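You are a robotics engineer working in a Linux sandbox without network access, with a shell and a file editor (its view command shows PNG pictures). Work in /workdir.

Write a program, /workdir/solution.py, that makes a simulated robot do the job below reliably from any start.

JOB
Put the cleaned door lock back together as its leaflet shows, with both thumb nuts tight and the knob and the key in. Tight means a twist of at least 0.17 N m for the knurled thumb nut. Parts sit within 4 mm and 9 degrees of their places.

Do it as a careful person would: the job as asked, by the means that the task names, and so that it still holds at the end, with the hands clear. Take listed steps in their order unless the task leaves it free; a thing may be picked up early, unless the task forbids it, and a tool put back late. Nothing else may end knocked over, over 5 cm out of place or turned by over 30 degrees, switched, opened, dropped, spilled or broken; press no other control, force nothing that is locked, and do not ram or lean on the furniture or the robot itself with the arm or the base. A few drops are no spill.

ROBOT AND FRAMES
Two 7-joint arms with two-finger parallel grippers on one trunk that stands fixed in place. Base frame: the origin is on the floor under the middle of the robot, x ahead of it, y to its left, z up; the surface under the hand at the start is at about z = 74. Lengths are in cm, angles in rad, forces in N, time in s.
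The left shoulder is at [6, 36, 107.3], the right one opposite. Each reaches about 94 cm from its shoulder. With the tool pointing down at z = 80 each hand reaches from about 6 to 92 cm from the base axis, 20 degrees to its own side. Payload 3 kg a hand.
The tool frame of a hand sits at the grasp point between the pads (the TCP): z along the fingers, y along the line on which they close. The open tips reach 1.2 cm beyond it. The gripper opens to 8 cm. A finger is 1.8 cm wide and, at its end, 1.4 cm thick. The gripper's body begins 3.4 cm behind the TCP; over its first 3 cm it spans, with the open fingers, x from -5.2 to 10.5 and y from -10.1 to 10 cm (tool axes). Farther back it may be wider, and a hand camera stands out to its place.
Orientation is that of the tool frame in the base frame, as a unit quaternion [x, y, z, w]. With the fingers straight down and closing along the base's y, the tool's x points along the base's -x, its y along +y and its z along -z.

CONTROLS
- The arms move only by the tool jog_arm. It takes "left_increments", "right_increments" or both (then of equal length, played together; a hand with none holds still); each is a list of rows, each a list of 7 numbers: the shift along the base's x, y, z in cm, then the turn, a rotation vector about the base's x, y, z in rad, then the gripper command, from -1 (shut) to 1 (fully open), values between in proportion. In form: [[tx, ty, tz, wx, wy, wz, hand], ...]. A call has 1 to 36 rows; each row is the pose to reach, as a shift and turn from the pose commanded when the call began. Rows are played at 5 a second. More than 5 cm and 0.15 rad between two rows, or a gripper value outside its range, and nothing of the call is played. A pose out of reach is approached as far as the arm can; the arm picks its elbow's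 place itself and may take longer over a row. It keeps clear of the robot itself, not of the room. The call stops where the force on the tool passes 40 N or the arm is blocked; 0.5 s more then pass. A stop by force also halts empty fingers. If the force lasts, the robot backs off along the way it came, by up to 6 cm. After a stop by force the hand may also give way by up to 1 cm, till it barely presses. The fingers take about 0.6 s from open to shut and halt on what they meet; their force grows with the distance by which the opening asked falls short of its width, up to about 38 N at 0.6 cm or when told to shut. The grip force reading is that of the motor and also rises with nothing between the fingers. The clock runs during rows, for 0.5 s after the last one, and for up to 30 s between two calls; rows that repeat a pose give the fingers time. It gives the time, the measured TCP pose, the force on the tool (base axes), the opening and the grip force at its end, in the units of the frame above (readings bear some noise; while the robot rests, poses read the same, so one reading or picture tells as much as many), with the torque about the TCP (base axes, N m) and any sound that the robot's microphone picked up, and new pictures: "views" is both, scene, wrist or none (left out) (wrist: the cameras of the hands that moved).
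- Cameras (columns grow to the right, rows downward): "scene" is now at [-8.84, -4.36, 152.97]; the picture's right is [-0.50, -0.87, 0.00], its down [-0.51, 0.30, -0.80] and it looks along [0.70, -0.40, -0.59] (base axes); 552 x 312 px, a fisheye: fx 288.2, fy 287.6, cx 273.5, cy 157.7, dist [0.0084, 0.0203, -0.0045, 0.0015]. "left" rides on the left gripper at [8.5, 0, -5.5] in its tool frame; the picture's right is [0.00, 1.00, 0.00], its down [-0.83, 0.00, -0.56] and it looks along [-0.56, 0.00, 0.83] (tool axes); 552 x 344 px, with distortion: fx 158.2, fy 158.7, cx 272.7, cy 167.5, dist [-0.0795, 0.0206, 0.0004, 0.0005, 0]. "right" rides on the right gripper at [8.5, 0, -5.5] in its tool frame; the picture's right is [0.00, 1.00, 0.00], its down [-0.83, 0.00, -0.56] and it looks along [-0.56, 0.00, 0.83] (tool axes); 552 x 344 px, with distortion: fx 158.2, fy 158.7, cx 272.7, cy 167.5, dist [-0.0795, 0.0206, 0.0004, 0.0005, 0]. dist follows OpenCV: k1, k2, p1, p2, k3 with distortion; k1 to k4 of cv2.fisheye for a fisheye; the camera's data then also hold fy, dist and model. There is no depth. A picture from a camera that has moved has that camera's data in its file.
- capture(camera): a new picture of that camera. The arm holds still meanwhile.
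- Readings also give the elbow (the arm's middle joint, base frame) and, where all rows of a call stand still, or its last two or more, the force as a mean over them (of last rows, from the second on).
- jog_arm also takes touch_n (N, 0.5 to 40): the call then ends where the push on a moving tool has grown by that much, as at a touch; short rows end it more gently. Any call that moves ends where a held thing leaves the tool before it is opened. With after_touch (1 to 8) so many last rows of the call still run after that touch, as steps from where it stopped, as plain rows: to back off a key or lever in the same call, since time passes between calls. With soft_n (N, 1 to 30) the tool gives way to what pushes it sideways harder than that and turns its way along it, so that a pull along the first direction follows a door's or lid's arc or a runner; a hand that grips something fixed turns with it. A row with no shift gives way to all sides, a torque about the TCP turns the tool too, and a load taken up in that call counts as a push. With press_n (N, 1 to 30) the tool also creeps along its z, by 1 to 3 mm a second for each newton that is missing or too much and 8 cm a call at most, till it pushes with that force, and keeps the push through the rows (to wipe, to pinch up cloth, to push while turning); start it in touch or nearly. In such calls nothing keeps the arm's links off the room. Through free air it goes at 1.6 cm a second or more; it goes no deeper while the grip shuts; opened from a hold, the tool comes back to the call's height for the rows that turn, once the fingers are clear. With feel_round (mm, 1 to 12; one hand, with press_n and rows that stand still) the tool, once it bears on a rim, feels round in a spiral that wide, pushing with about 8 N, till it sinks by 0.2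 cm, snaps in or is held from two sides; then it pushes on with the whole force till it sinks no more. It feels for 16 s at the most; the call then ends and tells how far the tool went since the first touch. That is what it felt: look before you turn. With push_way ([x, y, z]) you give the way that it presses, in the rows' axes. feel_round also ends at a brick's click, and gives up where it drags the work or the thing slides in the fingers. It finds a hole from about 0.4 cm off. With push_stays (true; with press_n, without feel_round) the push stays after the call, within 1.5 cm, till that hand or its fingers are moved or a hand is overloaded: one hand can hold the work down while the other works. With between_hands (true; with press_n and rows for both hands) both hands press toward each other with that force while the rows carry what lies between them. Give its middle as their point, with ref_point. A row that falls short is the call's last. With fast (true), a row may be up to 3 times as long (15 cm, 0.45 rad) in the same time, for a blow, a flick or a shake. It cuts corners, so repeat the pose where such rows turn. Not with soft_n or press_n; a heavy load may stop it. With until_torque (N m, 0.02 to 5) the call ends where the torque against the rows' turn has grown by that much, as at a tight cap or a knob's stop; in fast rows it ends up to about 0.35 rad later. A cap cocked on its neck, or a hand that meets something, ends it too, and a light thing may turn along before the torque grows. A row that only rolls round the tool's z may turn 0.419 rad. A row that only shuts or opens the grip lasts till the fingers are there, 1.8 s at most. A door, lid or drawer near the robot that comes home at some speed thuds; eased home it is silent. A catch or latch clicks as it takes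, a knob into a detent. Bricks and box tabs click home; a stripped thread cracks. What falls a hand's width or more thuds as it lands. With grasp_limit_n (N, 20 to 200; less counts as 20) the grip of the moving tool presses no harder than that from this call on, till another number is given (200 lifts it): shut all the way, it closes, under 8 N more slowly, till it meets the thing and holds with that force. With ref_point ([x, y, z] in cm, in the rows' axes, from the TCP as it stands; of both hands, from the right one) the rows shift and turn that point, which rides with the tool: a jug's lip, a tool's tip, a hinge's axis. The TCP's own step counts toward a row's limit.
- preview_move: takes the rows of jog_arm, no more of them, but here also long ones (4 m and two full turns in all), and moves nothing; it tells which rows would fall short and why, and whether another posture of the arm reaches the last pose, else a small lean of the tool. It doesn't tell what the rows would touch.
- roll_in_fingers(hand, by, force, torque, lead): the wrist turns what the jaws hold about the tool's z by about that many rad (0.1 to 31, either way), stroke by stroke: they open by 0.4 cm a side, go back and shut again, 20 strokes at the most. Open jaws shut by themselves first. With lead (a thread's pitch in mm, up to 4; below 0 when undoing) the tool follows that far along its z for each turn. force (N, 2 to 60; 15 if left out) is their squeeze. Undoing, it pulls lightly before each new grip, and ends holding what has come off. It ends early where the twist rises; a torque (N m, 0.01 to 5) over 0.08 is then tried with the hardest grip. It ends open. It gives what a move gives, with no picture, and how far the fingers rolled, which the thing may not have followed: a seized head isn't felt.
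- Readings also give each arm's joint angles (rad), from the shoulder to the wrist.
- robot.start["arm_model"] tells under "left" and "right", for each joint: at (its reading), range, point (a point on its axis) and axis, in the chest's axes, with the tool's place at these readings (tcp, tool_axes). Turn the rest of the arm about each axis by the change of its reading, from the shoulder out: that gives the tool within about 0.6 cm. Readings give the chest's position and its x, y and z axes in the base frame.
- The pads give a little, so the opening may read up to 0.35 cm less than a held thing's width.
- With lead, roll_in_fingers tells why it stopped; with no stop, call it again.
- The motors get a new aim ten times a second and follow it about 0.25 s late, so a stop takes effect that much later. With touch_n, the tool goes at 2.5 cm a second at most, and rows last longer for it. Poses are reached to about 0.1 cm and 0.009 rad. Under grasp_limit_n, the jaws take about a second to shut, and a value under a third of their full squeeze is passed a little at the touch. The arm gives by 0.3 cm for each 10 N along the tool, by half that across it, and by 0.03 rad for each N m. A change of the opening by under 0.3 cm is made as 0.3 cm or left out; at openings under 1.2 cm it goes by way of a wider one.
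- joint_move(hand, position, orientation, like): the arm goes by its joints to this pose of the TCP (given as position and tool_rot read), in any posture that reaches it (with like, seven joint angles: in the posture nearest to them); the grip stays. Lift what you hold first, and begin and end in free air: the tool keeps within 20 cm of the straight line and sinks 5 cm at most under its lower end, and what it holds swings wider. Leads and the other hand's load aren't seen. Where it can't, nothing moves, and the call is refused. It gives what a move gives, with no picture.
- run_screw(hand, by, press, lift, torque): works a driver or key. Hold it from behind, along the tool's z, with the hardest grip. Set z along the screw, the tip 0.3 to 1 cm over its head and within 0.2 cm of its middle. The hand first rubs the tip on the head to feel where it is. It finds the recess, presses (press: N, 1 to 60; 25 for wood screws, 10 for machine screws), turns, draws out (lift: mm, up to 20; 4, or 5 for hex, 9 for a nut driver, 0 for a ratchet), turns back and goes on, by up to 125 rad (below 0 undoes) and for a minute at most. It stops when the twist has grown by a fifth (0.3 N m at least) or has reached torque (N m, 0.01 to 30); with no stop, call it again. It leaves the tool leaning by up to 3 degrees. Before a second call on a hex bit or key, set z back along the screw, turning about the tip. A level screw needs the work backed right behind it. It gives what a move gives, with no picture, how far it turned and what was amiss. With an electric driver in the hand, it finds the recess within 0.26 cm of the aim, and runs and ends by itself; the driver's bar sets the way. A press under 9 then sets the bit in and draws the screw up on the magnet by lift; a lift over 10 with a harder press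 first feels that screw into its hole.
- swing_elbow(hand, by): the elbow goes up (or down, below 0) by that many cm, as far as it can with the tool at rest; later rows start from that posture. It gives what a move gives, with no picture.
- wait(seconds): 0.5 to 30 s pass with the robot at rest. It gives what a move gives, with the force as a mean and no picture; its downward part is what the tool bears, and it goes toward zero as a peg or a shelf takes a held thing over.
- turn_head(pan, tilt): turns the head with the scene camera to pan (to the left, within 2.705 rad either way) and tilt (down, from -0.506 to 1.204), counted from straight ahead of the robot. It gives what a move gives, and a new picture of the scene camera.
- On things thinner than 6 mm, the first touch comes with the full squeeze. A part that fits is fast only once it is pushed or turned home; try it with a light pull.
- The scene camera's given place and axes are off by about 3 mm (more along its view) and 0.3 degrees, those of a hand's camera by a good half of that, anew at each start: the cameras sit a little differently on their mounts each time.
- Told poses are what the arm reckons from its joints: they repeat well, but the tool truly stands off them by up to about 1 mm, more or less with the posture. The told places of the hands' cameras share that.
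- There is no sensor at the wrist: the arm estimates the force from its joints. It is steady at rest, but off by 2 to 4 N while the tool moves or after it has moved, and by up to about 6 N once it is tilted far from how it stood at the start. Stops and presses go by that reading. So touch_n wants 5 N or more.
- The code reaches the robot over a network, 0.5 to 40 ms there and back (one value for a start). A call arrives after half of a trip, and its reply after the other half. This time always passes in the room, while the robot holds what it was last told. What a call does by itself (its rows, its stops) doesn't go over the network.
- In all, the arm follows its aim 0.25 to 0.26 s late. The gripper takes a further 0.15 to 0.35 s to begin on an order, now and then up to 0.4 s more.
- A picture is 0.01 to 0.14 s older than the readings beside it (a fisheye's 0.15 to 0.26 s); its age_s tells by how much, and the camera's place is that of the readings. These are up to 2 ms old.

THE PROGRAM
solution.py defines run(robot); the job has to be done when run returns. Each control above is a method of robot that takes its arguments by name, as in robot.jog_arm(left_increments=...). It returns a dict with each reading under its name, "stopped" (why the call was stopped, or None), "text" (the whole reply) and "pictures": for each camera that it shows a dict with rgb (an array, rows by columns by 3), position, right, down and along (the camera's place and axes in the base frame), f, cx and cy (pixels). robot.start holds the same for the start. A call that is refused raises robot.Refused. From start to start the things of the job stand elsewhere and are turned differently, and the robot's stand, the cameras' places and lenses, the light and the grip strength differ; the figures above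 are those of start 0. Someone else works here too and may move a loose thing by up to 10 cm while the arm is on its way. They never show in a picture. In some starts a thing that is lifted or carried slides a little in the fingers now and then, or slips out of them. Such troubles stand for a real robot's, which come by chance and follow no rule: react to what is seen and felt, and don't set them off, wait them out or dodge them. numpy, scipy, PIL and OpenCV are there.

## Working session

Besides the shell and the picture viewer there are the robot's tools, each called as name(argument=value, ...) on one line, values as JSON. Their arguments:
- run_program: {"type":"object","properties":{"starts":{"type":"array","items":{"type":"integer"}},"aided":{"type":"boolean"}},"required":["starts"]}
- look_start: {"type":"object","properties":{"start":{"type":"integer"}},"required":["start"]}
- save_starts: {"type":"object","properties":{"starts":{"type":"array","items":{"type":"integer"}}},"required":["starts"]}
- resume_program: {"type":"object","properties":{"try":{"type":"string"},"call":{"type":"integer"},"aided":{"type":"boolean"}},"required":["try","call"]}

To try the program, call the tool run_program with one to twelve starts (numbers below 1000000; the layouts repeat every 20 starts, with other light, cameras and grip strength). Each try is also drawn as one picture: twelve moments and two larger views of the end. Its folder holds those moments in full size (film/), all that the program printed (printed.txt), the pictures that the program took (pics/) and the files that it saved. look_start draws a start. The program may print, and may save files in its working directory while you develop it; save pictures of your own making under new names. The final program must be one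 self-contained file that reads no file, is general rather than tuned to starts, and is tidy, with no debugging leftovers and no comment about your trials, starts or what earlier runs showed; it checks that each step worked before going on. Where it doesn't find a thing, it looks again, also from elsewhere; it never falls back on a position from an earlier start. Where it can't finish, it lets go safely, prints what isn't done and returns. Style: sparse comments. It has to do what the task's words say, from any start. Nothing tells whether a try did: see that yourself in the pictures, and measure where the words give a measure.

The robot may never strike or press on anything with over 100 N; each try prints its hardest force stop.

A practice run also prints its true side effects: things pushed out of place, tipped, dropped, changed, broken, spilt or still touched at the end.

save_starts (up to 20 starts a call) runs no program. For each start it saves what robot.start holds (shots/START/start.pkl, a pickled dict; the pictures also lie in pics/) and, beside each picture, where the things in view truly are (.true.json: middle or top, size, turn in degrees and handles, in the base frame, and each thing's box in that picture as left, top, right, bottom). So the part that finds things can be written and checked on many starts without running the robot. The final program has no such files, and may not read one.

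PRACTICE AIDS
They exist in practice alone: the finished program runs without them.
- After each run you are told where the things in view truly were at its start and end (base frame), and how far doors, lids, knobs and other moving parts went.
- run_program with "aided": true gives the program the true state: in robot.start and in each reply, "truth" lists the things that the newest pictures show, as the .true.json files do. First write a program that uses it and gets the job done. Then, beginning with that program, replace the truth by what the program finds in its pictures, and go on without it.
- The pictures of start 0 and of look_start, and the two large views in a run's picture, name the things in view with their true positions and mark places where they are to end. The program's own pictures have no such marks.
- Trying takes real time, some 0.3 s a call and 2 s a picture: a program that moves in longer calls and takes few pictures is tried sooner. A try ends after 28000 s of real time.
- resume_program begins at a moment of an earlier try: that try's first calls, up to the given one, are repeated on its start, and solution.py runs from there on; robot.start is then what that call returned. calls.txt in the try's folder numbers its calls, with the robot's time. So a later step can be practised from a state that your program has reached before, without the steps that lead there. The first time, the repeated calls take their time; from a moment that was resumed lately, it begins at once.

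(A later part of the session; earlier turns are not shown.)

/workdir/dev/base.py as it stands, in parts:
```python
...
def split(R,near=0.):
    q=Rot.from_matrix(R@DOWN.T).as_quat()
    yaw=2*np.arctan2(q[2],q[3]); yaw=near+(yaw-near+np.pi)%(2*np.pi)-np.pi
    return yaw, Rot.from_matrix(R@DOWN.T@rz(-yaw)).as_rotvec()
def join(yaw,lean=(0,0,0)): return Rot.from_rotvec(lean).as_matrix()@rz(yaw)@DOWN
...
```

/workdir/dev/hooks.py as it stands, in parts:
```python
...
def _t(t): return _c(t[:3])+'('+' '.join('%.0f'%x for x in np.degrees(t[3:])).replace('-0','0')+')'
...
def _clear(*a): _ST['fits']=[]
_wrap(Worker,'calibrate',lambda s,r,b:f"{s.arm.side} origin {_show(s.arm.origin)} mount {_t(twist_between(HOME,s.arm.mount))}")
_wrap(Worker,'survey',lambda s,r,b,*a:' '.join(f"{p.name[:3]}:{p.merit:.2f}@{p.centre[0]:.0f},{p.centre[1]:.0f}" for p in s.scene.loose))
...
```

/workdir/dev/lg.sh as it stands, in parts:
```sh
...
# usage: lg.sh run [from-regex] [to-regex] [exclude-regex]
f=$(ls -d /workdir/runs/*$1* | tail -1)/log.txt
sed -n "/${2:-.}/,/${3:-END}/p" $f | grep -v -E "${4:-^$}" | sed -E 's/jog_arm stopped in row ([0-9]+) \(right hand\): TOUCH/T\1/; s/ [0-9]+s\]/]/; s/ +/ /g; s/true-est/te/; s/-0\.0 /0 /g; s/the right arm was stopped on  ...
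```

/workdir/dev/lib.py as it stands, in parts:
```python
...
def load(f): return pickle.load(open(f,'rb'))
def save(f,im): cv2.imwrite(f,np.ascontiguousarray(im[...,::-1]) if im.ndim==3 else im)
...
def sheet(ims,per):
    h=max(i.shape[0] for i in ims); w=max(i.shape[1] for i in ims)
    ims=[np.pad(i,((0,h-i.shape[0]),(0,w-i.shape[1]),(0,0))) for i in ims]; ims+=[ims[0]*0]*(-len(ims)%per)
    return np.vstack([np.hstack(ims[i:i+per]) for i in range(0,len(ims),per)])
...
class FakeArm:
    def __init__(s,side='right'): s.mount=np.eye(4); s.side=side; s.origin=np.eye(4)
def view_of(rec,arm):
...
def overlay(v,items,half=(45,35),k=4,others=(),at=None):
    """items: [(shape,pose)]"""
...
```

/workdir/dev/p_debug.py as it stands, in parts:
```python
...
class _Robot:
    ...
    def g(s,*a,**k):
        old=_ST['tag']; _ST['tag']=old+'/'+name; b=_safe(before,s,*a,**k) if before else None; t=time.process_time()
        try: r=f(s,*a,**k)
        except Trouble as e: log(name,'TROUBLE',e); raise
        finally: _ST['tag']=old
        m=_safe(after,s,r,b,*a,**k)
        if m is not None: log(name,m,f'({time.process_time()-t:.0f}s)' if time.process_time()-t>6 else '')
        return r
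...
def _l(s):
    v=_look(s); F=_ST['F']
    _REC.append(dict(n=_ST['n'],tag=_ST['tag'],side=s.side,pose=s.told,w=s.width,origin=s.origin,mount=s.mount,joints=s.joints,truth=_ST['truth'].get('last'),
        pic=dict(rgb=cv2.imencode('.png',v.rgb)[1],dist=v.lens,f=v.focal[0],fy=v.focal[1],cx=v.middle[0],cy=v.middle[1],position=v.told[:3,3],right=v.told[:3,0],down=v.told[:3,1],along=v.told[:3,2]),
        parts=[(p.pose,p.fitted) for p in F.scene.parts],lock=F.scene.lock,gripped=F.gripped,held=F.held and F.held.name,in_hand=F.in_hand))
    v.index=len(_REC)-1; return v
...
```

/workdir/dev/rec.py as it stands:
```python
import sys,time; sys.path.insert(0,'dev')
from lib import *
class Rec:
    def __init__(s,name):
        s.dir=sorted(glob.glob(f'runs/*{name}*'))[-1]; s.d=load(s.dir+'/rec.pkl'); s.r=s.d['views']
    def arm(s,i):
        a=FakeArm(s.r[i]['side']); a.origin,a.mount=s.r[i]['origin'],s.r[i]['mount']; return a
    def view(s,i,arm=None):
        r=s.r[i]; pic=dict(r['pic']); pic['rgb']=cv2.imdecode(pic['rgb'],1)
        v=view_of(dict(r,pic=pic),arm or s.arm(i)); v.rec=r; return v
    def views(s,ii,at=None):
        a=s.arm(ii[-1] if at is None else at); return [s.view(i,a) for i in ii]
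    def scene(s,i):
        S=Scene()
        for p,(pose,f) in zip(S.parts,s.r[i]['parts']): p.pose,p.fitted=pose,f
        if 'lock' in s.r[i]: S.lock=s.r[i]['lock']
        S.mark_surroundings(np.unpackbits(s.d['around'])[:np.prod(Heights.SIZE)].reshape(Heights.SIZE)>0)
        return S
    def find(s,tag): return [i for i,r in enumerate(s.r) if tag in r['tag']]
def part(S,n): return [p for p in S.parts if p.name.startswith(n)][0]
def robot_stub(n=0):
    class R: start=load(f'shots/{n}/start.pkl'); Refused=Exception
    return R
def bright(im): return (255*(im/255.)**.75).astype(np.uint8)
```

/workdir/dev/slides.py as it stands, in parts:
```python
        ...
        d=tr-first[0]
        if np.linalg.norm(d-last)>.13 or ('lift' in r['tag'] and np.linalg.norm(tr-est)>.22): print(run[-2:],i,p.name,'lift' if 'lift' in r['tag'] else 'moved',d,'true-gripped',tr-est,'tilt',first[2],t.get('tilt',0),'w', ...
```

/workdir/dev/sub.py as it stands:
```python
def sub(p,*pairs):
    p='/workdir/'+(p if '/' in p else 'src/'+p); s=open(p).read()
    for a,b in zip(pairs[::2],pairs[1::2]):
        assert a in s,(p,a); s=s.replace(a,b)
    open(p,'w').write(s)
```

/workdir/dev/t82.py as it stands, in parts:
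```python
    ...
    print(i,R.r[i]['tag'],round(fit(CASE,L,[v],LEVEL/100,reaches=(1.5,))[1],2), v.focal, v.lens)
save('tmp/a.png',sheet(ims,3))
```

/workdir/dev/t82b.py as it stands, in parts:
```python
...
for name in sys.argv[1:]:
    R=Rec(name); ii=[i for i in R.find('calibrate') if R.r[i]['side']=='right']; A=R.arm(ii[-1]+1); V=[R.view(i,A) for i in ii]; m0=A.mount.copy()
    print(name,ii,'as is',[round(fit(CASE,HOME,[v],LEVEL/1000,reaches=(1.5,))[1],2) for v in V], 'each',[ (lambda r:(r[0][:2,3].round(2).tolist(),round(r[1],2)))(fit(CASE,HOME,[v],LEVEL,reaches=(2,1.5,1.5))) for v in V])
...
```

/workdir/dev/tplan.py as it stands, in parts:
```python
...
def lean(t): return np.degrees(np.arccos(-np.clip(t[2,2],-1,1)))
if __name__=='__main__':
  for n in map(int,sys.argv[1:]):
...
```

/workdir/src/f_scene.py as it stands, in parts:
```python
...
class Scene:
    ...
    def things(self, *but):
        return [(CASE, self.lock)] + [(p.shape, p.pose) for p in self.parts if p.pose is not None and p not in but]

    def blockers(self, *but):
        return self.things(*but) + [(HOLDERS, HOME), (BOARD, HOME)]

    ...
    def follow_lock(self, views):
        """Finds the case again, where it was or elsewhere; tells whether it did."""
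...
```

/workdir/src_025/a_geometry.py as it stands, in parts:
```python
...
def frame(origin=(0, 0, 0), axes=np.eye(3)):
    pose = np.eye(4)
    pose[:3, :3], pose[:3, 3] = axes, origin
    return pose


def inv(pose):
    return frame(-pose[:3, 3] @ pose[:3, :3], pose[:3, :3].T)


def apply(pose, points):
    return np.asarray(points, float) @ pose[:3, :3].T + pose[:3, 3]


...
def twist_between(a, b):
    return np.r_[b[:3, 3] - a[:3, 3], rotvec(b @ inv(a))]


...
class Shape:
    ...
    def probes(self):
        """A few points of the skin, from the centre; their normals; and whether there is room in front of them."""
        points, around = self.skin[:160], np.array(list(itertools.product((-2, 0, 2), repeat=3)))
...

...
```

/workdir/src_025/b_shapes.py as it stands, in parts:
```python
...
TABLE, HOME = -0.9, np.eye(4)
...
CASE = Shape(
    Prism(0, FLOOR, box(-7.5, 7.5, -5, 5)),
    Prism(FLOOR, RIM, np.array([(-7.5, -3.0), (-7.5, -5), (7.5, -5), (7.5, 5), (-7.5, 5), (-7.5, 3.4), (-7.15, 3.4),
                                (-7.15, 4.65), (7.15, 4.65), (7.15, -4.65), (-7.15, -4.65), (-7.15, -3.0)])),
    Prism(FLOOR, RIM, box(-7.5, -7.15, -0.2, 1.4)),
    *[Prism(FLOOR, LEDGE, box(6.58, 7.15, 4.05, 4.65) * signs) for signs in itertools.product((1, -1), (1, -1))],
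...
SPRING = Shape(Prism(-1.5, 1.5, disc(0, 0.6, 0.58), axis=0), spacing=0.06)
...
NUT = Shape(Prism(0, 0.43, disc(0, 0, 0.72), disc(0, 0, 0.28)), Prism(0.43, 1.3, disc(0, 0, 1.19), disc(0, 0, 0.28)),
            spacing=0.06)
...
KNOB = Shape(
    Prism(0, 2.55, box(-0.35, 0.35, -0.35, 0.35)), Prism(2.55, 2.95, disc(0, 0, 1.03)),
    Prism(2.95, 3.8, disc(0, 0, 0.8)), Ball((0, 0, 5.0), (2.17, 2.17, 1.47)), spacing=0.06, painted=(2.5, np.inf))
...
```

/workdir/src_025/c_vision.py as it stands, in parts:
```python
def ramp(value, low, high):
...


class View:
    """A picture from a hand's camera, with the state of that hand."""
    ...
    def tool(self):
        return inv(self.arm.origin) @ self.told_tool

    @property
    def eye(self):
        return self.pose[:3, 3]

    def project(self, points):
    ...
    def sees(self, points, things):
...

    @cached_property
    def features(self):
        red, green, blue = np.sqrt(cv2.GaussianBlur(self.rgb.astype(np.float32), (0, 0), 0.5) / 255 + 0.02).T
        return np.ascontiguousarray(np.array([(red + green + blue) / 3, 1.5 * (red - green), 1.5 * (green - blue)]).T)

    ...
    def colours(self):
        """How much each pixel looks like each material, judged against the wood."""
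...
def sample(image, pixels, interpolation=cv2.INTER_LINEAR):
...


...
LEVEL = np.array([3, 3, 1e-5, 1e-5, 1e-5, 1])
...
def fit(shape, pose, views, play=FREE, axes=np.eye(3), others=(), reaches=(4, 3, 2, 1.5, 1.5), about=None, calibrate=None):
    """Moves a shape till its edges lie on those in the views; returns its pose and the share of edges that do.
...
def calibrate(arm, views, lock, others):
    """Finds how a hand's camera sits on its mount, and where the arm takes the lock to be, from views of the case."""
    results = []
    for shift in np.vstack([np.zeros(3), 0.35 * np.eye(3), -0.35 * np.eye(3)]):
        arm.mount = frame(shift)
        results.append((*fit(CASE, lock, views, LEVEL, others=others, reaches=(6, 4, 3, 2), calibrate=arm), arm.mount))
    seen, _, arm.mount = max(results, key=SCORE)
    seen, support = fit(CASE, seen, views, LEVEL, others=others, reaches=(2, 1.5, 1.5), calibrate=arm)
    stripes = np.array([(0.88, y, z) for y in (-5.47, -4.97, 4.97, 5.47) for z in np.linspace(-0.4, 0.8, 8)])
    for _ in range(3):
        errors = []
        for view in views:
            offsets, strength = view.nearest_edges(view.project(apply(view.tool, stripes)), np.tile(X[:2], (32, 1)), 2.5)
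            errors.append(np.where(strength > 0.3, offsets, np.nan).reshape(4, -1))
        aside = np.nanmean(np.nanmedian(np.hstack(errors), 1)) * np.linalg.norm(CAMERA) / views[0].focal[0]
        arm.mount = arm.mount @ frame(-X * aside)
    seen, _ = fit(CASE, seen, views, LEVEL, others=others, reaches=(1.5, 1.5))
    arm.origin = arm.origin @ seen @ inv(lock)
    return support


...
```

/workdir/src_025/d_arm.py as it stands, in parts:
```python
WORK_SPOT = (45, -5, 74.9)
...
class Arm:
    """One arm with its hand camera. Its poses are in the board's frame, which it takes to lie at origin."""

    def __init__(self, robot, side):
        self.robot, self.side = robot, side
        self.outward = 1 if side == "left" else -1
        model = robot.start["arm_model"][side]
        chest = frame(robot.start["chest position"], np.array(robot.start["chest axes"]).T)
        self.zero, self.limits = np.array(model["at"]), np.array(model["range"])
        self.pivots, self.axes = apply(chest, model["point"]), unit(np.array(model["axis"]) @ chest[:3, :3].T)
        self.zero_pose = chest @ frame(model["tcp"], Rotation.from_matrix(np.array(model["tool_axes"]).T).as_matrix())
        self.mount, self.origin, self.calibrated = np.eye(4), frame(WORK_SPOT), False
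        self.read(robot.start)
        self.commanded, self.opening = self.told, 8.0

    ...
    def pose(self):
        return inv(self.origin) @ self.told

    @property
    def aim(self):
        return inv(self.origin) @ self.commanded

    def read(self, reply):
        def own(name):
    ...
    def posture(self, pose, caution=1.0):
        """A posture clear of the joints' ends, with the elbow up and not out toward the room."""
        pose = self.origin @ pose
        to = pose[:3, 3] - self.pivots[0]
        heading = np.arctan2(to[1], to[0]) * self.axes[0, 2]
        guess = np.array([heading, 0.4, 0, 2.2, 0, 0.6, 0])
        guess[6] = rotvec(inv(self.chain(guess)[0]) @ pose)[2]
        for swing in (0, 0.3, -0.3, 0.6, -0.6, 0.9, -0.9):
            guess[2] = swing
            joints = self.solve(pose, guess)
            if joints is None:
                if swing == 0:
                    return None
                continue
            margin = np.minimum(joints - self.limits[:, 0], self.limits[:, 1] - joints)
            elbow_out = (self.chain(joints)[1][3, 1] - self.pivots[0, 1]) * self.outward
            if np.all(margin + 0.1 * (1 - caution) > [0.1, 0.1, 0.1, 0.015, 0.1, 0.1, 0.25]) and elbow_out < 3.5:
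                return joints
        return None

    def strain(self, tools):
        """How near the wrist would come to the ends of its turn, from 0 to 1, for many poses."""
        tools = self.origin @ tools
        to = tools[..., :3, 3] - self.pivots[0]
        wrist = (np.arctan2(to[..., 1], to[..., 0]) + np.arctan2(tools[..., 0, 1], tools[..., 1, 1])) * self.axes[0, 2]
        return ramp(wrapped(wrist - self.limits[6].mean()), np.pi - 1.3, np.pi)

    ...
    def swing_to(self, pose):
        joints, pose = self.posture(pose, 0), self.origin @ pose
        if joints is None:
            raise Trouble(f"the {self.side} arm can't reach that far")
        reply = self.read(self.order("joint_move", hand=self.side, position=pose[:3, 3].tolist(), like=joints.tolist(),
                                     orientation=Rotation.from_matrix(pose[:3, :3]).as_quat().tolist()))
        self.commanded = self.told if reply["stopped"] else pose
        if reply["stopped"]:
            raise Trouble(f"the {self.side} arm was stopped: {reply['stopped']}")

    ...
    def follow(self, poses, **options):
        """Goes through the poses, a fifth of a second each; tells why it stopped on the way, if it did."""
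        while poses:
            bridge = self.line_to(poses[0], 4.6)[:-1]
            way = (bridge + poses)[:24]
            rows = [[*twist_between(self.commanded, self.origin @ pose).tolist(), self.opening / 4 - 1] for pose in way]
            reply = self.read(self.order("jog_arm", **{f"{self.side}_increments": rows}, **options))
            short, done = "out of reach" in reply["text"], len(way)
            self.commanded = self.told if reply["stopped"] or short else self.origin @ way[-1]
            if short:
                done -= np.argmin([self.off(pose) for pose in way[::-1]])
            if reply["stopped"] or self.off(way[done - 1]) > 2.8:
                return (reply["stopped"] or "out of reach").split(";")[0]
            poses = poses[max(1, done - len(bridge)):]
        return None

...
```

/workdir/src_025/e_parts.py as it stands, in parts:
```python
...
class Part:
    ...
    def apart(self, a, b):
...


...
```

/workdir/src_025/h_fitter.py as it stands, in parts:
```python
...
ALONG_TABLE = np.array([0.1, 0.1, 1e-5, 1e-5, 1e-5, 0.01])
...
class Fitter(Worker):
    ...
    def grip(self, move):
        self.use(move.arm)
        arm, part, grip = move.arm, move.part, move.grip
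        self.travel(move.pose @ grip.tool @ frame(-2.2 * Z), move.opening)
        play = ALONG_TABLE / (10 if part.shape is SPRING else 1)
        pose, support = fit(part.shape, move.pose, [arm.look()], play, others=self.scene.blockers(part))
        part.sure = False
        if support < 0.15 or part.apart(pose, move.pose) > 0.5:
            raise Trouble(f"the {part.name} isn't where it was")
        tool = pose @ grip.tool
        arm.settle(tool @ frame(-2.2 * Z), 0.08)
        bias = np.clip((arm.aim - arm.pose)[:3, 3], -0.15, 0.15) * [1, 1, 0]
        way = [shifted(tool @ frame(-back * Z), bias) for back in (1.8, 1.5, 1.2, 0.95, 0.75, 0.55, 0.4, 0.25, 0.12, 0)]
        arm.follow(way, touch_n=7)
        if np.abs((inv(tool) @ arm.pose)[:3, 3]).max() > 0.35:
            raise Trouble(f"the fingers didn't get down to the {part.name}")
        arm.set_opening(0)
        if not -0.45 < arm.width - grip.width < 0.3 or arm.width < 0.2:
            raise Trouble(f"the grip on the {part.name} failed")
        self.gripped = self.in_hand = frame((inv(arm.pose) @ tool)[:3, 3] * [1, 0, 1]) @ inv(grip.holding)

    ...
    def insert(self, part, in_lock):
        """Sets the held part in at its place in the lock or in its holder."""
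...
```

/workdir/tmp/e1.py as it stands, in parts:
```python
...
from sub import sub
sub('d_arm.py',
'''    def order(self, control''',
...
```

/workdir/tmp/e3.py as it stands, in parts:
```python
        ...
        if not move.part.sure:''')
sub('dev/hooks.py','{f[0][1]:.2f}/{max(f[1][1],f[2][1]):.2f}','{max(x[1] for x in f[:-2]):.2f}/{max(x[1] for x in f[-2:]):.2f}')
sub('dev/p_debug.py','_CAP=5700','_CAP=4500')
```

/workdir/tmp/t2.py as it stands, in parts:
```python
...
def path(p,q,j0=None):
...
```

```bash
cd /workdir && cat > dev/t_blur.py <<'EOF'
from rec import *
def stats(V):
    # blur: ratio of gradient energies at two scales; grain: high-pass MAD
    r=[];g=[];b=[]
    for v in V:
        im=v.rgb.astype(np.float32).mean(2); m=v.unblocked>0
        def grad(s):
            x=cv2.GaussianBlur(im,(0,0),s); return np.hypot(cv2.Scharr(x,-1,1,0),cv2.Scharr(x,-1,0,1))/32
        a,c=grad(.5),grad(2); k=(a>np.percentile(a[m],98))&m
        r.append(np.median(a[k]/c[k])); g.append(np.median(np.abs(im-cv2.blur(im,(3,3)))[m])); b.append(np.median(im[m]))
    return np.mean(r),np.mean(g),np.mean(b)
if __name__=='__main__':
  for d in sorted(glob.glob('runs/02[45]_start*')):
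    R=Rec(d[5:]); ii=[i for i in R.find('calibrate') if R.r[i]['side']=='right'][:6]; A=R.arm(ii[-1]+1); V=[R.view(i,A) for i in ii]
    s=fit(CASE,HOME,V,LEVEL,reaches=(1.5,))[1]; m0=A.mount.copy(); s2=fit(CASE,HOME,V,LEVEL,reaches=(2,1.5,1.5),calibrate=A)[1]
    print(d[5:],'sup %.2f free %.2f dmount'%(s,s2),(A.mount-m0)[:3,3].round(2),'sharp %.2f grain %.2f bright %.0f'%stats(V),V[0].focal[0],flush=True)
EOF
python dev/t_blur.py
```

```text
024_start63 sup 0.53 free 0.53 dmount [ 0. -0. -0.] sharp 1.78 grain 0.90 bright 122 158.2
024_start64 sup 0.60 free 0.63 dmount [ 0.03 -0.   -0.  ] sharp 2.17 grain 0.59 bright 117 158.2
024_start65 sup 0.52 free 0.65 dmount [ 0.06 -0.   -0.  ] sharp 2.34 grain 0.72 bright 116 158.2
024_start66 sup 0.58 free 0.64 dmount [ 0.04 -0.   -0.  ] sharp 2.29 grain 0.80 bright 128 158.2
024_start67 sup 0.51 free 0.54 dmount [-0.03  0.    0.  ] sharp 1.98 grain 0.86 bright 95 158.2
024_start73 sup 0.52 free 0.61 dmount [ 0.05 -0.    0.  ] sharp 2.14 grain 0.68 bright 113 158.2
024_start74 sup 0.50 free 0.51 dmount [ 0.02  0.   -0.  ] sharp 1.78 grain 1.15 bright 116 158.2
024_start76 sup 0.63 free 0.64 dmount [-0.01  0.   -0.  ] sharp 2.29 grain 1.07 bright 99 158.2
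024_start79 sup 0.61 free 0.62 dmount [ 0.02 -0.   -0.  ] sharp 2.26 grain 1.36 bright 99 158.2
025_start80 sup 0.57 free 0.58 dmount [-0.01  0.   -0.  ] sharp 2.01 grain 0.44 bright 103 158.2
025_start81 sup 0.54 free 0.56 dmount [ 0.02 -0.   -0.  ] sharp 1.94 grain 1.11 bright 137 158.2
025_start82 sup 0.36 free 0.46 dmount [ 0.07  0.   -0.  ] sharp 1.71 grain 0.76 bright 94 158.2
025_start88 sup 0.58 free 0.59 dmount [-0.02 -0.   -0.  ] sharp 2.02 grain 0.77 bright 113 158.2
025_start89 sup 0.61 free 0.62 dmount [-0.01 -0.   -0.  ] sharp 2.16 grain 0.50 bright 103 158.2
025_start90 sup 0.55 free 0.55 dmount [ 0. -0. -0.] sharp 1.92 grain 0.92 bright 89 158.2
025_start91 sup 0.47 free 0.58 dmount [ 0.06 -0.    0.  ] sharp 2.05 grain 1.00 bright 111 158.2
025_start92 sup 0.44 free 0.47 dmount [ 0.03 -0.   -0.  ] sharp 1.76 grain 0.55 bright 98 158.2
025_start95 sup 0.53 free 0.62 dmount [0.05 0.   0.  ] sharp 2.21 grain 1.43 bright 109 158.2
```

```bash
cd /workdir && cat > tmp/e5.py <<'EOF'
import sys; sys.path.insert(0,'dev')
from sub import sub
sub('d_arm.py',
'''    """One arm with its hand camera. Its poses are in the board's frame, which it takes to lie at origin."""
''','''    """One arm with its hand camera. Its poses are in the board's frame, which it takes to lie at origin.

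    mount and offset are how the camera and the fingers stand off their told places.
    """
''',
'''        self.mount, self.origin, self.calibrated = np.eye(4), frame(WORK_SPOT), False
''','''        self.mount, self.offset, self.origin, self.calibrated = np.eye(4), np.eye(4), frame(WORK_SPOT), False
''',
'''        return inv(self.origin) @ self.told
''','''        return inv(self.origin) @ self.told @ self.offset
''',
'''        return inv(self.origin) @ self.commanded

''','''        return inv(self.origin) @ self.commanded @ self.offset

    def in_base(self, pose):
        return self.origin @ pose @ inv(self.offset)

''',
'''        pose = self.origin @ pose
        to = ''','''        pose = self.in_base(pose)
        to = ''',
'''        tools = self.origin @ tools
''','''        tools = self.in_base(tools)
''',
'''self.posture(pose, 0), self.origin @ pose''','''self.posture(pose, 0), self.in_base(pose)''',
'''twist_between(self.commanded, self.origin @ pose)''','''twist_between(self.commanded, self.in_base(pose))''',
'''else self.origin @ way[-1]''','''else self.in_base(way[-1])''')
sub('c_vision.py',
'''        return inv(self.arm.origin) @ self.told_tool
''','''        return inv(self.arm.origin) @ self.told_tool @ self.arm.offset
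''',
'''        arm.mount = arm.mount @ frame(-X * aside)
    seen, _ = fit(CASE, seen, views, LEVEL, others=others, reaches=(1.5, 1.5))
''','''        arm.offset = arm.offset @ frame(Y * aside)
''')
sub('dev/lib.py',"s.mount=np.eye(4); s.side","s.mount=np.eye(4); s.offset=np.eye(4); s.side")
sub('dev/rec.py',"s.r[i]['mount']; return a","s.r[i]['mount']; a.offset=s.r[i].get('offset',np.eye(4)); return a",
'''    def view(s,i''','''    def recal(s):
        ii=[i for i in s.find('calibrate') if s.r[i]['side']=='right'][:6]; a=s.arm(ii[-1]+1); a.offset=np.eye(4); a.support=calibrate(a,[s.view(i,a) for i in ii],HOME,[]); return a
    def true(s,i,a,name):
        return [(apply(inv(a.origin),t['centre']),t.get('yaw',0)+90) for t in s.r[i]['truth'] if name in t['name'] and 'size' in t]
    def view(s,i''')
sub('dev/p_debug.py',"mount=s.mount,","mount=s.mount,offset=s.offset,")
sub('dev/hooks.py','''mount {_t(twist_between(HOME,s.arm.mount))}"''','''mount {_t(twist_between(HOME,s.arm.mount))} off {s.arm.offset[1,3]:.2f} sup {_ST['fits'][-1][1]:.2f}"''')
EOF
python tmp/e5.py; grep -n "self.origin @\|\.told\b" src/*.py | cut -c1-170
cat > dev/t_sharp.py <<'EOF'
from rec import *
K=[0,1.]
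def features(self):
    im=self.rgb.astype(np.float32)/255
    im=cv2.GaussianBlur(im,(0,0),.5); im=np.sqrt(im+.02); im=im+K[0]*(im-cv2.GaussianBlur(im,(0,0),K[1])); red,green,blue=im.T
    return np.ascontiguousarray(np.array([(red + green + blue) / 3, 1.5 * (red - green), 1.5 * (green - blue)]).T)
View.features=cached_property(features); View.features.__set_name__(View,'features')
for name in sys.argv[1:]:
  R=Rec(name); ver=[i for i in R.find('verify')][::3]
  for K[:] in ((0,1),(1,1.),(2,1.),(1,1.5)):
    A=R.recal(); out=[]; t0=R.true(7,A,'case') or R.true(6,A,'case'); t0=t0[0][0][:2]
    for i in ver[:14]:
        S=R.scene(i); V=[R.view(j,A) for j in (i,i+1,i+2)]; S.follow_lock(V); others=S.things()[1:]
        t=R.true(i+2,A,'case'); e=(S.lock[:2,3]-t[0][0][:2]+t0) if t else np.zeros(2)
        out.append(f"{fit(CASE,S.lock,V,LEVEL/1e3,others=others,reaches=(1.5,))[1]:.2f}"[1:]+(f"!{e.round(2)}" if np.abs(e).max()>.16 else ''))
    print(name,K,'cal %.2f off %.2f'%(A.support,A.offset[1,3]),' '.join(out),flush=True)
EOF
(python dev/t_sharp.py 025_start82 024_start74 > tmp/s1.txt 2>&1 &  python dev/t_sharp.py 025_start92 024_start79 > tmp/s2.txt 2>&1; wait); cat tmp/s1.txt tmp/s2.txt
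```

```text
src/c_vision.py:11:        self.arm, self.told_tool, self.hand = arm, arm.told, hand_boxes(arm.width)
src/c_vision.py:15:        self.told = frame(picture["position"], axes)
src/c_vision.py:19:        return inv(self.arm.origin) @ self.told @ self.arm.mount
src/d_arm.py:29:        self.commanded, self.opening = self.told, 8.0
src/d_arm.py:33:        return inv(self.origin) @ self.told @ self.offset
src/d_arm.py:40:        return self.origin @ pose @ inv(self.offset)
src/d_arm.py:46:        self.told = frame(own("position"), Rotation.from_quat(own("tool_rot")).as_matrix())
src/d_arm.py:118:        self.commanded = self.told if reply["stopped"] else pose
src/d_arm.py:146:            self.commanded = self.told if reply["stopped"] or short else self.in_base(way[-1])
src/d_arm.py:190:        self.commanded, self.opening = self.told, self.width
src/h_fitter.py:190:        arm.commanded = arm.told
025_start82 [0, 1] cal 0.46 off 0.07 .44 .41 .40 .36 .35 .35 .41 .36 .32 .40
025_start82 [1, 1.0] cal 0.51 off 0.07 .48 .44 .44 .42 .40 .41 .45 .42 .39 .46
025_start82 [2, 1.0] cal 0.54 off 0.07 .51 .46 .47 .46 .44 .45 .48 .46 .44 .51
025_start82 [1, 1.5] cal 0.52 off 0.07 .49 .45 .45 .43 .42 .42 .46 .43 .40 .48
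024_start74 [0, 1] cal 0.51 off 0.02 .44 .43 .47 .42 .45 .39 .42 .43 .46 .47 .39
024_start74 [1, 1.0] cal 0.56 off 0.02 .49 .47 .52 .48 .50 .45 .50 .51 .53 .53 .47
024_start74 [2, 1.0] cal 0.59 off 0.02 .51 .50 .54 .51 .53 .42 .56 .56 .58 .57 .53
024_start74 [1, 1.5] cal 0.56 off 0.02 .49 .48 .52 .48 .51 .45 .52 .53 .55 .55 .49
025_start92 [0, 1] cal 0.47 off 0.04 .42 .44 .39 .41 .37 .35 .45 .48 .41 .43 .45
025_start92 [1, 1.0] cal 0.51 off 0.04 .46 .48 .42 .46 .41 .41 .51 .54 .46 .50 .53
025_start92 [2, 1.0] cal 0.54 off 0.04 .48 .51 .45 .50 .45 .44 .56 .41![1.16 0.  ] .51 .55 .58
025_start92 [1, 1.5] cal 0.52 off 0.04 .47 .49 .43 .47 .43 .42 .53 .55 .48 .52 .55
024_start79 [0, 1] cal 0.62 off 0.02 .57 .56 .61 .58 .57 .56 .53 .53 .58 .53 .61
024_start79 [1, 1.0] cal 0.66 off 0.02 .62 .61 .65 .63 .61 .61 .61 .59 .64 .59 .69
024_start79 [2, 1.0] cal 0.67 off -0.07 .65 .63 .67 .65 .64 .64 .65 .61 .67 .63 .72
024_start79 [1, 1.5] cal 0.66 off -0.00 .63 .61 .66 .63 .62 .59 .61 .59 .65 .61 .70
```

```bash
cd /workdir && cat > tmp/e6.py <<'EOF'
import sys; sys.path.insert(0,'dev')
from sub import sub
sub('c_vision.py',
'''        red, green, blue = np.sqrt(cv2.GaussianBlur(self.rgb.astype(np.float32), (0, 0), 0.5) / 255 + 0.02).T
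''','''        image = np.sqrt(cv2.GaussianBlur(self.rgb.astype(np.float32), (0, 0), 0.5) / 255 + 0.02)
        red, green, blue = (image + self.arm.sharpening * (image - cv2.GaussianBlur(image, (0, 0), 1))).T
''',
'''    arm.origin = arm.origin @ seen @ inv(lock)
''','''    arm.origin, arm.sharpening = arm.origin @ seen @ inv(lock), float(2 * ramp(-support, -0.6, -0.45))
''',
'''    """Finds how a hand's camera sits on its mount, and where the arm takes the lock to be, from views of the case."""
''','''    """From views of the case: how a hand's camera sits, how soft its pictures are, and where the arm takes the lock to be."""
''')
sub('d_arm.py',
'''        self.mount, self.offset, self.origin, self.calibrated = np.eye(4), np.eye(4), frame(WORK_SPOT), False
''','''        self.mount, self.offset, self.origin = np.eye(4), np.eye(4), frame(WORK_SPOT)
        self.sharpening, self.calibrated = 0.0, False
''')
sub('dev/lib.py',"s.offset=np.eye(4); s.side","s.offset=np.eye(4); s.sharpening=0.; s.side")
sub('dev/rec.py',"np.eye(4)); return a","np.eye(4)); a.sharpening=s.r[i].get('sharpening',0.); return a","a.offset=np.eye(4); a.support","a.offset=np.eye(4); a.sharpening=0.; a.support")
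sub('dev/p_debug.py',"offset=s.offset,","offset=s.offset,sharpening=s.sharpening,")
EOF
python tmp/e6.py
grep -n "check_hold TROUBLE" -B1 runs/02[45]_start*/log.txt | grep -v "^--" | sed -E 's/runs\///; s/\/log.txt//; s/ [0-9]+s\]/]/' | cut -c1-110
```

```text
024_start63-363-[1231] grip knob v335 0.57 w 4.24/4.4 F 27.4 hold [-.07 0 0] 
024_start63:364:[1233] check_hold TROUBLE the knob has slid in the fingers
024_start63-373-[1265] grip knob v342 0.35 w 4.24/4.4 F 28.6 hold [.01 0 .04] 
024_start63:374:[1267] check_hold TROUBLE the knob has slid in the fingers
024_start63-375-[1267] lift TROUBLE the knob has slid in the fingers
024_start63:376:[1273] check_hold TROUBLE the knob has slid in the fingers
024_start64-87-[304] grip spring v91 0.41 w 1.08/1.16 F 34.0 hold [.01 0 0] 
024_start64:88:[306] check_hold TROUBLE the spring has slid in the fingers
024_start66-76-[265] grip spring v74 0.43 w 1.08/1.16 F 37.1 hold [.07 0 .07] 
024_start66:77:[267] check_hold TROUBLE the spring has slid in the fingers
024_start67-7-[59] grip dead bolt v19 0.59 w 3.36/3.3 F 35.1 hold [0 0 .04] 
024_start67:8:[61] check_hold TROUBLE the dead bolt has slid in the fingers
024_start73-92-[342] check_hold v91 0.38/0.49 [.02 0 0](0 0 0) 
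024_start73:93:[347] check_hold TROUBLE the spring has slid in the fingers
024_start73-100-[373] grip spring v96 0.34 w 1.09/1.16 F 36.1 hold [-.02 0 -.03] 
024_start73:101:[375] check_hold TROUBLE the spring has slid in the fingers
024_start74-130-[435] grip second nut v116 0.70 w 2.31/2.38 F 27.1 hold [.01 0 -.01] 
024_start74:131:[437] check_hold TROUBLE the second nut has slid in the fingers
024_start76-103-[365] grip spring v98 0.37 w 1.09/1.16 F 24.0 hold [.07 0 .03] 
024_start76:104:[367] check_hold TROUBLE the spring has slid in the fingers
024_start76-146-[499] grip spring v124 0.32 w 1.09/1.16 F 24.2 hold [.02 0 .03] 
024_start76:147:[501] check_hold TROUBLE the spring has slid in the fingers
025_start80-168-[566] grip knob v160 0.47 w 4.22/4.4 F 26.9 hold [.01 0 -.05] 
025_start80:169:[568] check_hold TROUBLE the knob is not in the fingers as it was taken
025_start82-117-[384] grip spring v108 0.18 w 2.92/3.0 F 25.3 hold [.01 0 .04] 
025_start82:118:[386] check_hold TROUBLE the spring is not in the fingers as it was taken
025_start82-125-[410] grip spring v113 0.29 w 1.08/1.16 F 25.3 hold [.01 0 .04] 
025_start82:126:[412] check_hold TROUBLE the spring has slid in the fingers
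025_start88-81-[278] grip spring v79 0.24 w 1.06/1.16 F 34.5 hold [-.02 0 .01] 
025_start88:82:[280] check_hold TROUBLE the spring has slid in the fingers
025_start89-74-[239] grip spring v70 0.45 w 1.07/1.16 F 27.9 hold [.06 0 .03] 
025_start89:75:[241] check_hold TROUBLE the spring has slid in the fingers
025_start90-103-[292] check_case 1:0.47 [-.01 -.05 0](0 0 0) 
025_start90:104:[294] check_hold TROUBLE the spring has slid in the fingers
025_start91-114-[358] check_case 1:0.58 [-.07 0 0](0 0 0) 
025_start91:115:[360] check_hold TROUBLE the spring has slid in the fingers
025_start95-121-[379] grip second nut v107 0.26 w 2.29/2.38 F 37.8 hold [-.01 0 .03] 
025_start95:122:[381] check_hold TROUBLE the second nut has slid in the fingers
```

```bash
cd /workdir && cat > dev/t_spr.py <<'EOF'
from rec import *
ims=[]
def held_truth(R,i,v,name):
    c=R.true(i,v.arm,name); return apply(inv(v.tool),min(c,key=lambda t:np.linalg.norm(t[0]-v.tool[:3,3]))[0]) if c else None
for name in ('024_start64','024_start66','024_start73','024_start76','025_start82','025_start88','025_start89','025_start90','025_start91'):
    R=Rec(name); A=R.recal()
    ii=[i for i,r in enumerate(R.r) if r['held']=='spring' and r['tag'].endswith('check_hold') and R.r[i+1]['held'] is None and 'verify' not in R.r[i+1]['tag'] and abs(R.r[i]['w']-1.1)<.2]
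    log=open(R.dir+'/log.txt').read()
    for i in ii:
        if f"[{R.r[i]['n']} " not in ''.join(l for l in log.split('\n') if 'has slid' in l): continue
        v=R.view(i,A); g=R.r[i]['gripped']; t=held_truth(R,i,v,'spring'); tl=[x for x in R.r[i]['truth'] if 'spring' in x['name']]
        print(name,i,R.r[i]['tag'],'true-gripped',None if t is None else (t-apply(g,SPRING.centre)).round(2),'tilt',tl and tl[0].get('tilt'))
        im=overlay(v,[(SPRING,v.tool@g)],half=(45,35),k=3).copy(); cv2.putText(im,f'{name[-2:]}:{i}',(3,14),0,.5,(255,0,0),1); ims.append(im)
save('tmp/a.png',sheet(ims,6))
EOF
python dev/t_spr.py
```

```text
024_start64 92 /lift/check_hold true-gripped [ 0.13 -0.05 -0.06] tilt 1
024_start66 75 /lift/check_hold true-gripped [-0.18 -0.   -0.12] tilt 34
024_start73 92 /insert/check_hold true-gripped [ 0.02  0.   -0.  ] tilt 0
024_start73 97 /lift/check_hold true-gripped [ 0.11 -0.05 -0.14] tilt 1Traceback (most recent call last):
  File "/workdir/dev/t_spr.py", line 7, in <module>
    ii=[i for i,r in enumerate(R.r) if r['held']=='spring' and r['tag'].endswith('check_hold') and R.r[i+1]['held'] is None and 'verify' not in R.r[i+1]['tag'] and abs(R.r[i]['w']-1.1)<.2]
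                                                                                                   ~~~^^^^^
IndexError: list index out of range
```

View /workdir/tmp/a.png

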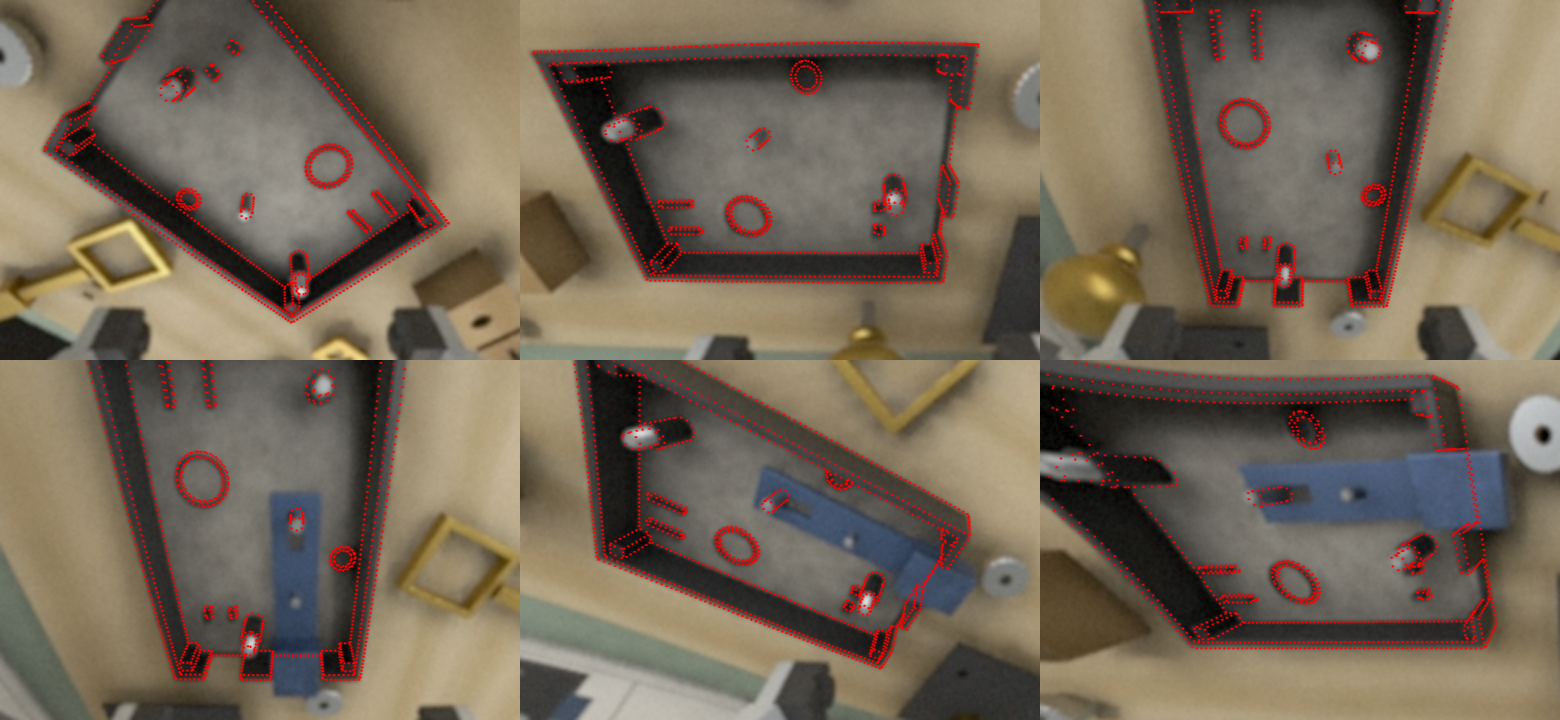

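```bash
cd /workdir && cat > dev/mk_hold.py <<'EOF'
from rec import *
out=[]
for d in sorted(glob.glob('runs/02[45]_start*'))[int(sys.argv[1])::2]:
    R=Rec(d[5:]); A=R.recal(); log=open(R.dir+'/log.txt').read().split('\n')
    pickle.dump(A,open(f'tmp/arm_{d[5:]}.pkl','wb'))
EOF
(python dev/mk_hold.py 0 & python dev/mk_hold.py 1; wait)
cat > dev/t_spr.py <<'EOF'
from rec import *
def cases(held):
  for d in sorted(glob.glob('runs/02[45]_start*')):
    R=Rec(d[5:]); A=load(f'tmp/arm_{d[5:]}.pkl'); log=open(R.dir+'/log.txt').read().split('\n')
    for i,r in enumerate(R.r):
        if held in (r['held'] or '') and r['tag'].endswith('check_hold') and r['side']=='right':
            v=R.view(i,A); g=r['gripped']; T=[x for x in r['truth'] if held in x['name'] and 'size' in x]
            if not T: continue
            T=min(T,key=lambda t:np.linalg.norm(apply(inv(A.origin),t['centre'])-v.tool[:3,3]))
            yield d[-2:],i,v,g,T,any(l.startswith(f"[{r['n']} ") and 'check_hold TROUBLE' in l for l in log),R
if __name__=='__main__':
  ims=[];n=0
  for name,i,v,g,T,alarm,R in cases('spring'):
    e=apply(inv(v.tool)@inv(v.arm.origin),T['centre'])-apply(g,SPRING.centre); n+=1
    if alarm or T.get('tilt',0)>5 or abs(e[2])>.25:
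        print(name,i,v.rec['tag'][-16:],'ALARM' if alarm else '',e.round(2),'tilt',T.get('tilt'),'w',v.rec['w'])
        im=overlay(v,[(SPRING,v.tool@g)],half=(36,28),k=3).copy(); cv2.putText(im,f'{name}:{i}',(3,14),0,.5,(255,0,0),1); ims.append(im)
  print(n); save('tmp/a.png',sheet(ims,7))
EOF
python dev/t_spr.py
```

```text
64 92 /lift/check_hold ALARM [ 0.13 -0.05 -0.06] tilt 1 w 1.08
66 75 /lift/check_hold ALARM [-0.18 -0.   -0.12] tilt 34 w 1.08
73 92 nsert/check_hold ALARM [ 0.02  0.   -0.  ] tilt 0 w 1.06
73 97 /lift/check_hold ALARM [ 0.11 -0.05 -0.14] tilt 1 w 1.09
76 99 /lift/check_hold ALARM [ 0.11  0.02 -0.08] tilt 0 w 1.09
76 125 /lift/check_hold ALARM [-0.1  -0.02 -0.13] tilt 0 w 1.09
82 109 /lift/check_hold ALARM [ 0.07 -0.01  0.04] tilt 0 w 2.92
82 114 /lift/check_hold ALARM [ 0.28 -0.11  0.05] tilt 1 w 1.08
88 80 /lift/check_hold ALARM [-0.14  0.07 -0.07] tilt 0 w 1.06
88 101 /lift/check_hold  [-0.    0.07 -0.09] tilt 58 w 1.06
88 102 nsert/check_hold  [ 0.03  0.01 -0.07] tilt 59 w 1.06
88 103 nsert/check_hold  [-0.    0.09 -0.06] tilt 59 w 1.06
89 71 /lift/check_hold ALARM [ 0.08 -0.   -0.12] tilt 0 w 1.07
89 76 /lift/check_hold  [-0.12  0.04 -0.1 ] tilt 7 w 1.07
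90 82 nsert/check_hold ALARM [0.22 0.   0.02] tilt 0 w 1.09
91 94 /lift/check_hold  [ 0.21 -0.13  0.02] tilt 7 w 1.05
91 95 nsert/check_hold  [ 0.13 -0.08 -0.  ] tilt 12 w 1.05
91 96 nsert/check_hold ALARM [ 0.13 -0.09  0.02] tilt 12 w 1.05
91 104 /lift/check_hold  [-0.05 -0.07  0.01] tilt 34 w 1.05
91 105 nsert/check_hold  [ 0.01 -0.11  0.09] tilt 53 w 1.05
91 106 nsert/check_hold  [-0.03 -0.06  0.07] tilt 53 w 1.05
92 79 /lift/check_hold  [ 0.05 -0.06  0.01] tilt 10 w 1.05
92 80 nsert/check_hold  [ 0.04 -0.03  0.  ] tilt 10 w 1.05
92 81 nsert/check_hold  [-0.04 -0.08  0.04] tilt 10 w 1.05
103
```

View /workdir/tmp/a.png

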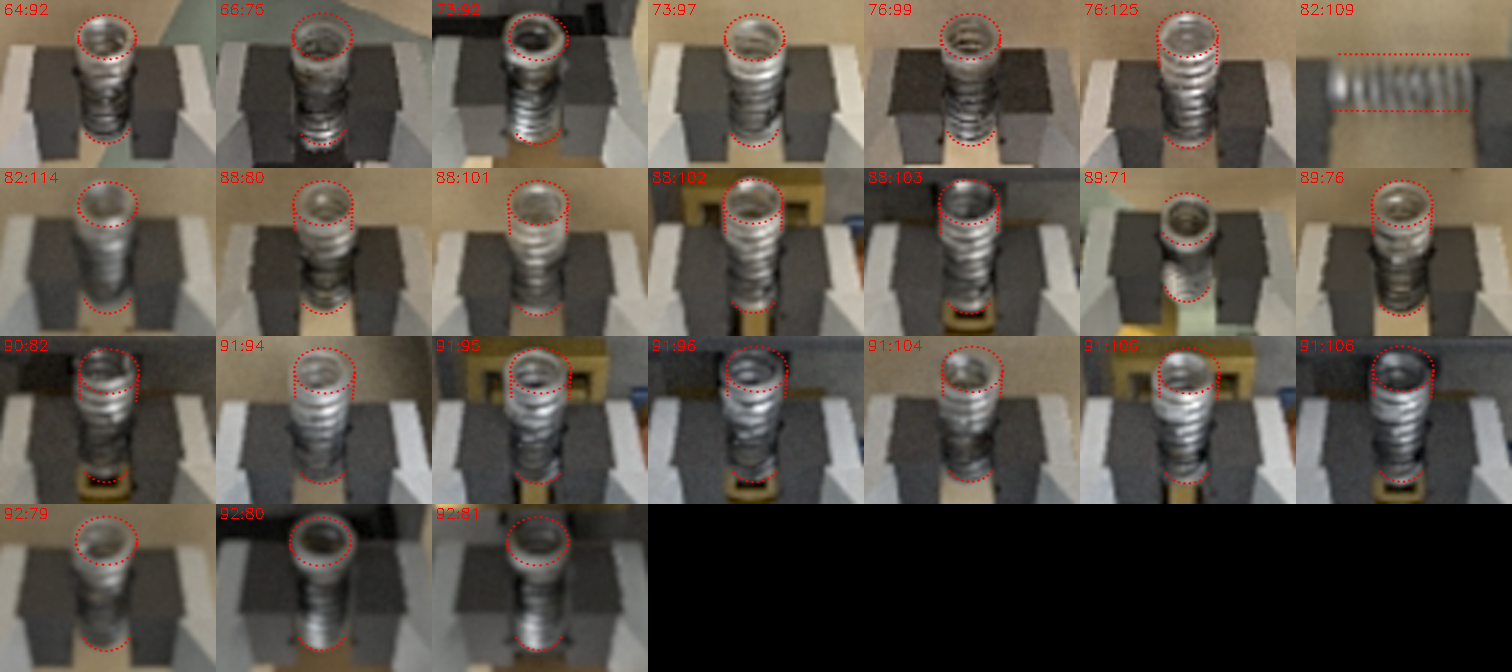

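```bash
cd /workdir && cat > dev/t_grip.py <<'EOF'
from rec import *
ims=[]; ok=[]
for d in sorted(glob.glob('runs/02[45]_start*')):
    R=Rec(d[5:]); A=load(f'tmp/arm_{d[5:]}.pkl'); log=open(R.dir+'/log.txt').read().split('\n')
    for i,r in enumerate(R.r):
        if r['tag'].endswith('/grip') and r['side']=='right':
            S=R.scene(i); v=R.view(i,A); p=min([p for p in S.loose if p.pose is not None],key=lambda p:np.linalg.norm(p.centre-apply(v.tool,[0,0,2.8])))
            alarm=any(l.startswith(f"[{r['n']} ") and "isn't where" in l for l in log)
            if not alarm and p.name!='spring': continue
            pose,s=fit(p.shape,p.pose,[v],ALONG_TABLE/(10 if p.shape is SPRING else 1),others=S.blockers(p))
            T=R.true(i,A,p.name.split()[-1] if 'lever' not in p.name else p.name); e=min((t[0]-p.centre for t in T),key=np.linalg.norm).round(2) if T else None
            pts=apply(p.pose,p.shape.probes[0]+p.shape.centre); seen=v.sees(pts,S.blockers()); col=sample(v.colours[p.material],v.project(pts[seen])).mean()
            if alarm:
                print(d[-2:],i,p.name,'sup %.2f apart %.2f col %.2f'%(s,p.apart(pose,p.pose),col),e)
                im=overlay(v,[(p.shape,p.pose)],half=(36,28),k=3).copy(); cv2.putText(im,f'{d[-2:]}:{i}',(3,14),0,.5,(255,0,0),1); ims.append(im)
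            else: ok.append(f'{s:.2f}/{col:.2f}'.replace('0.','.'))
print(*ok)
import t_spr
for held in ('nut','knob'):
  for name,i,v,g,T,alarm,R in t_spr.cases(held):
    if alarm and name!='63':
        sh=NUT if held=='nut' else KNOB; print(name,i,held,(apply(inv(v.tool)@inv(v.arm.origin),T['centre'])-apply(g,sh.centre)).round(2),T.get('tilt'))
        im=overlay(v,[(sh,v.tool@g)],half=(54,42),k=2).copy(); cv2.putText(im,f'{name}:{i}',(3,14),0,.5,(255,0,0),1); ims.append(im)
save('tmp/a.png',sheet(ims,7))
EOF
cat >> dev/lib.py <<'EOF'
EOF
python dev/t_grip.py
```

```text
73 121 first nut sup 0.04 apart 0.02 col 0.00 [ 2.86  6.5  -0.03]
74 81 spring sup 0.30 apart 0.01 col 0.55 [-0.01 -0.19 -0.02]
82 96 spring sup 0.21 apart 0.01 col 0.47 [ 0.07 -0.11  0.03]
82 100 spring sup 0.23 apart 0.00 col 0.57 [0.07 0.1  0.11]
82 104 spring sup 0.26 apart 0.00 col 0.39 [ 0.12  0.07 -0.06]
82 121 spring sup 0.19 apart 0.00 col 0.52 [ 0.27  0.01 -0.06]
82 128 spring sup 0.24 apart 0.00 col 0.38 [ 0.14  0.06 -0.06]
88 87 spring sup 0.00 apart 0.00 col 0.00 [-6.43 -2.27  0.01]
.38/.34 .35/.57 .44/.46 .44/.65 .54/.30 .47/.64 .33/.48 .46/.57 .58/.39 .37/.39 .44/.52 .22/.44 .27/.57 .52/.62 .44/.38 .30/.47 .40/.42 .36/.41 .38/.52 .58/.49 .36/.72 .32/.56 .44/.53 .56/.63 .37/.52 .36/.52 .46/.51 .38/.42 .60/.44 .50/.70 .37/.38 .21/.42 .27/.47 .25/.47 .32/.33 .45/.56 .46/.48 .46/.48 .42/.52 .38/.54 .27/.52 .32/.50 .25/.50 .28/.47
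74 117 nut [ 0.07 -0.06 -0.11] 45
95 108 nut [-0.1  -0.05  0.28] 1
80 161 knob [ 0.1  -0.45 -0.02] 72
```

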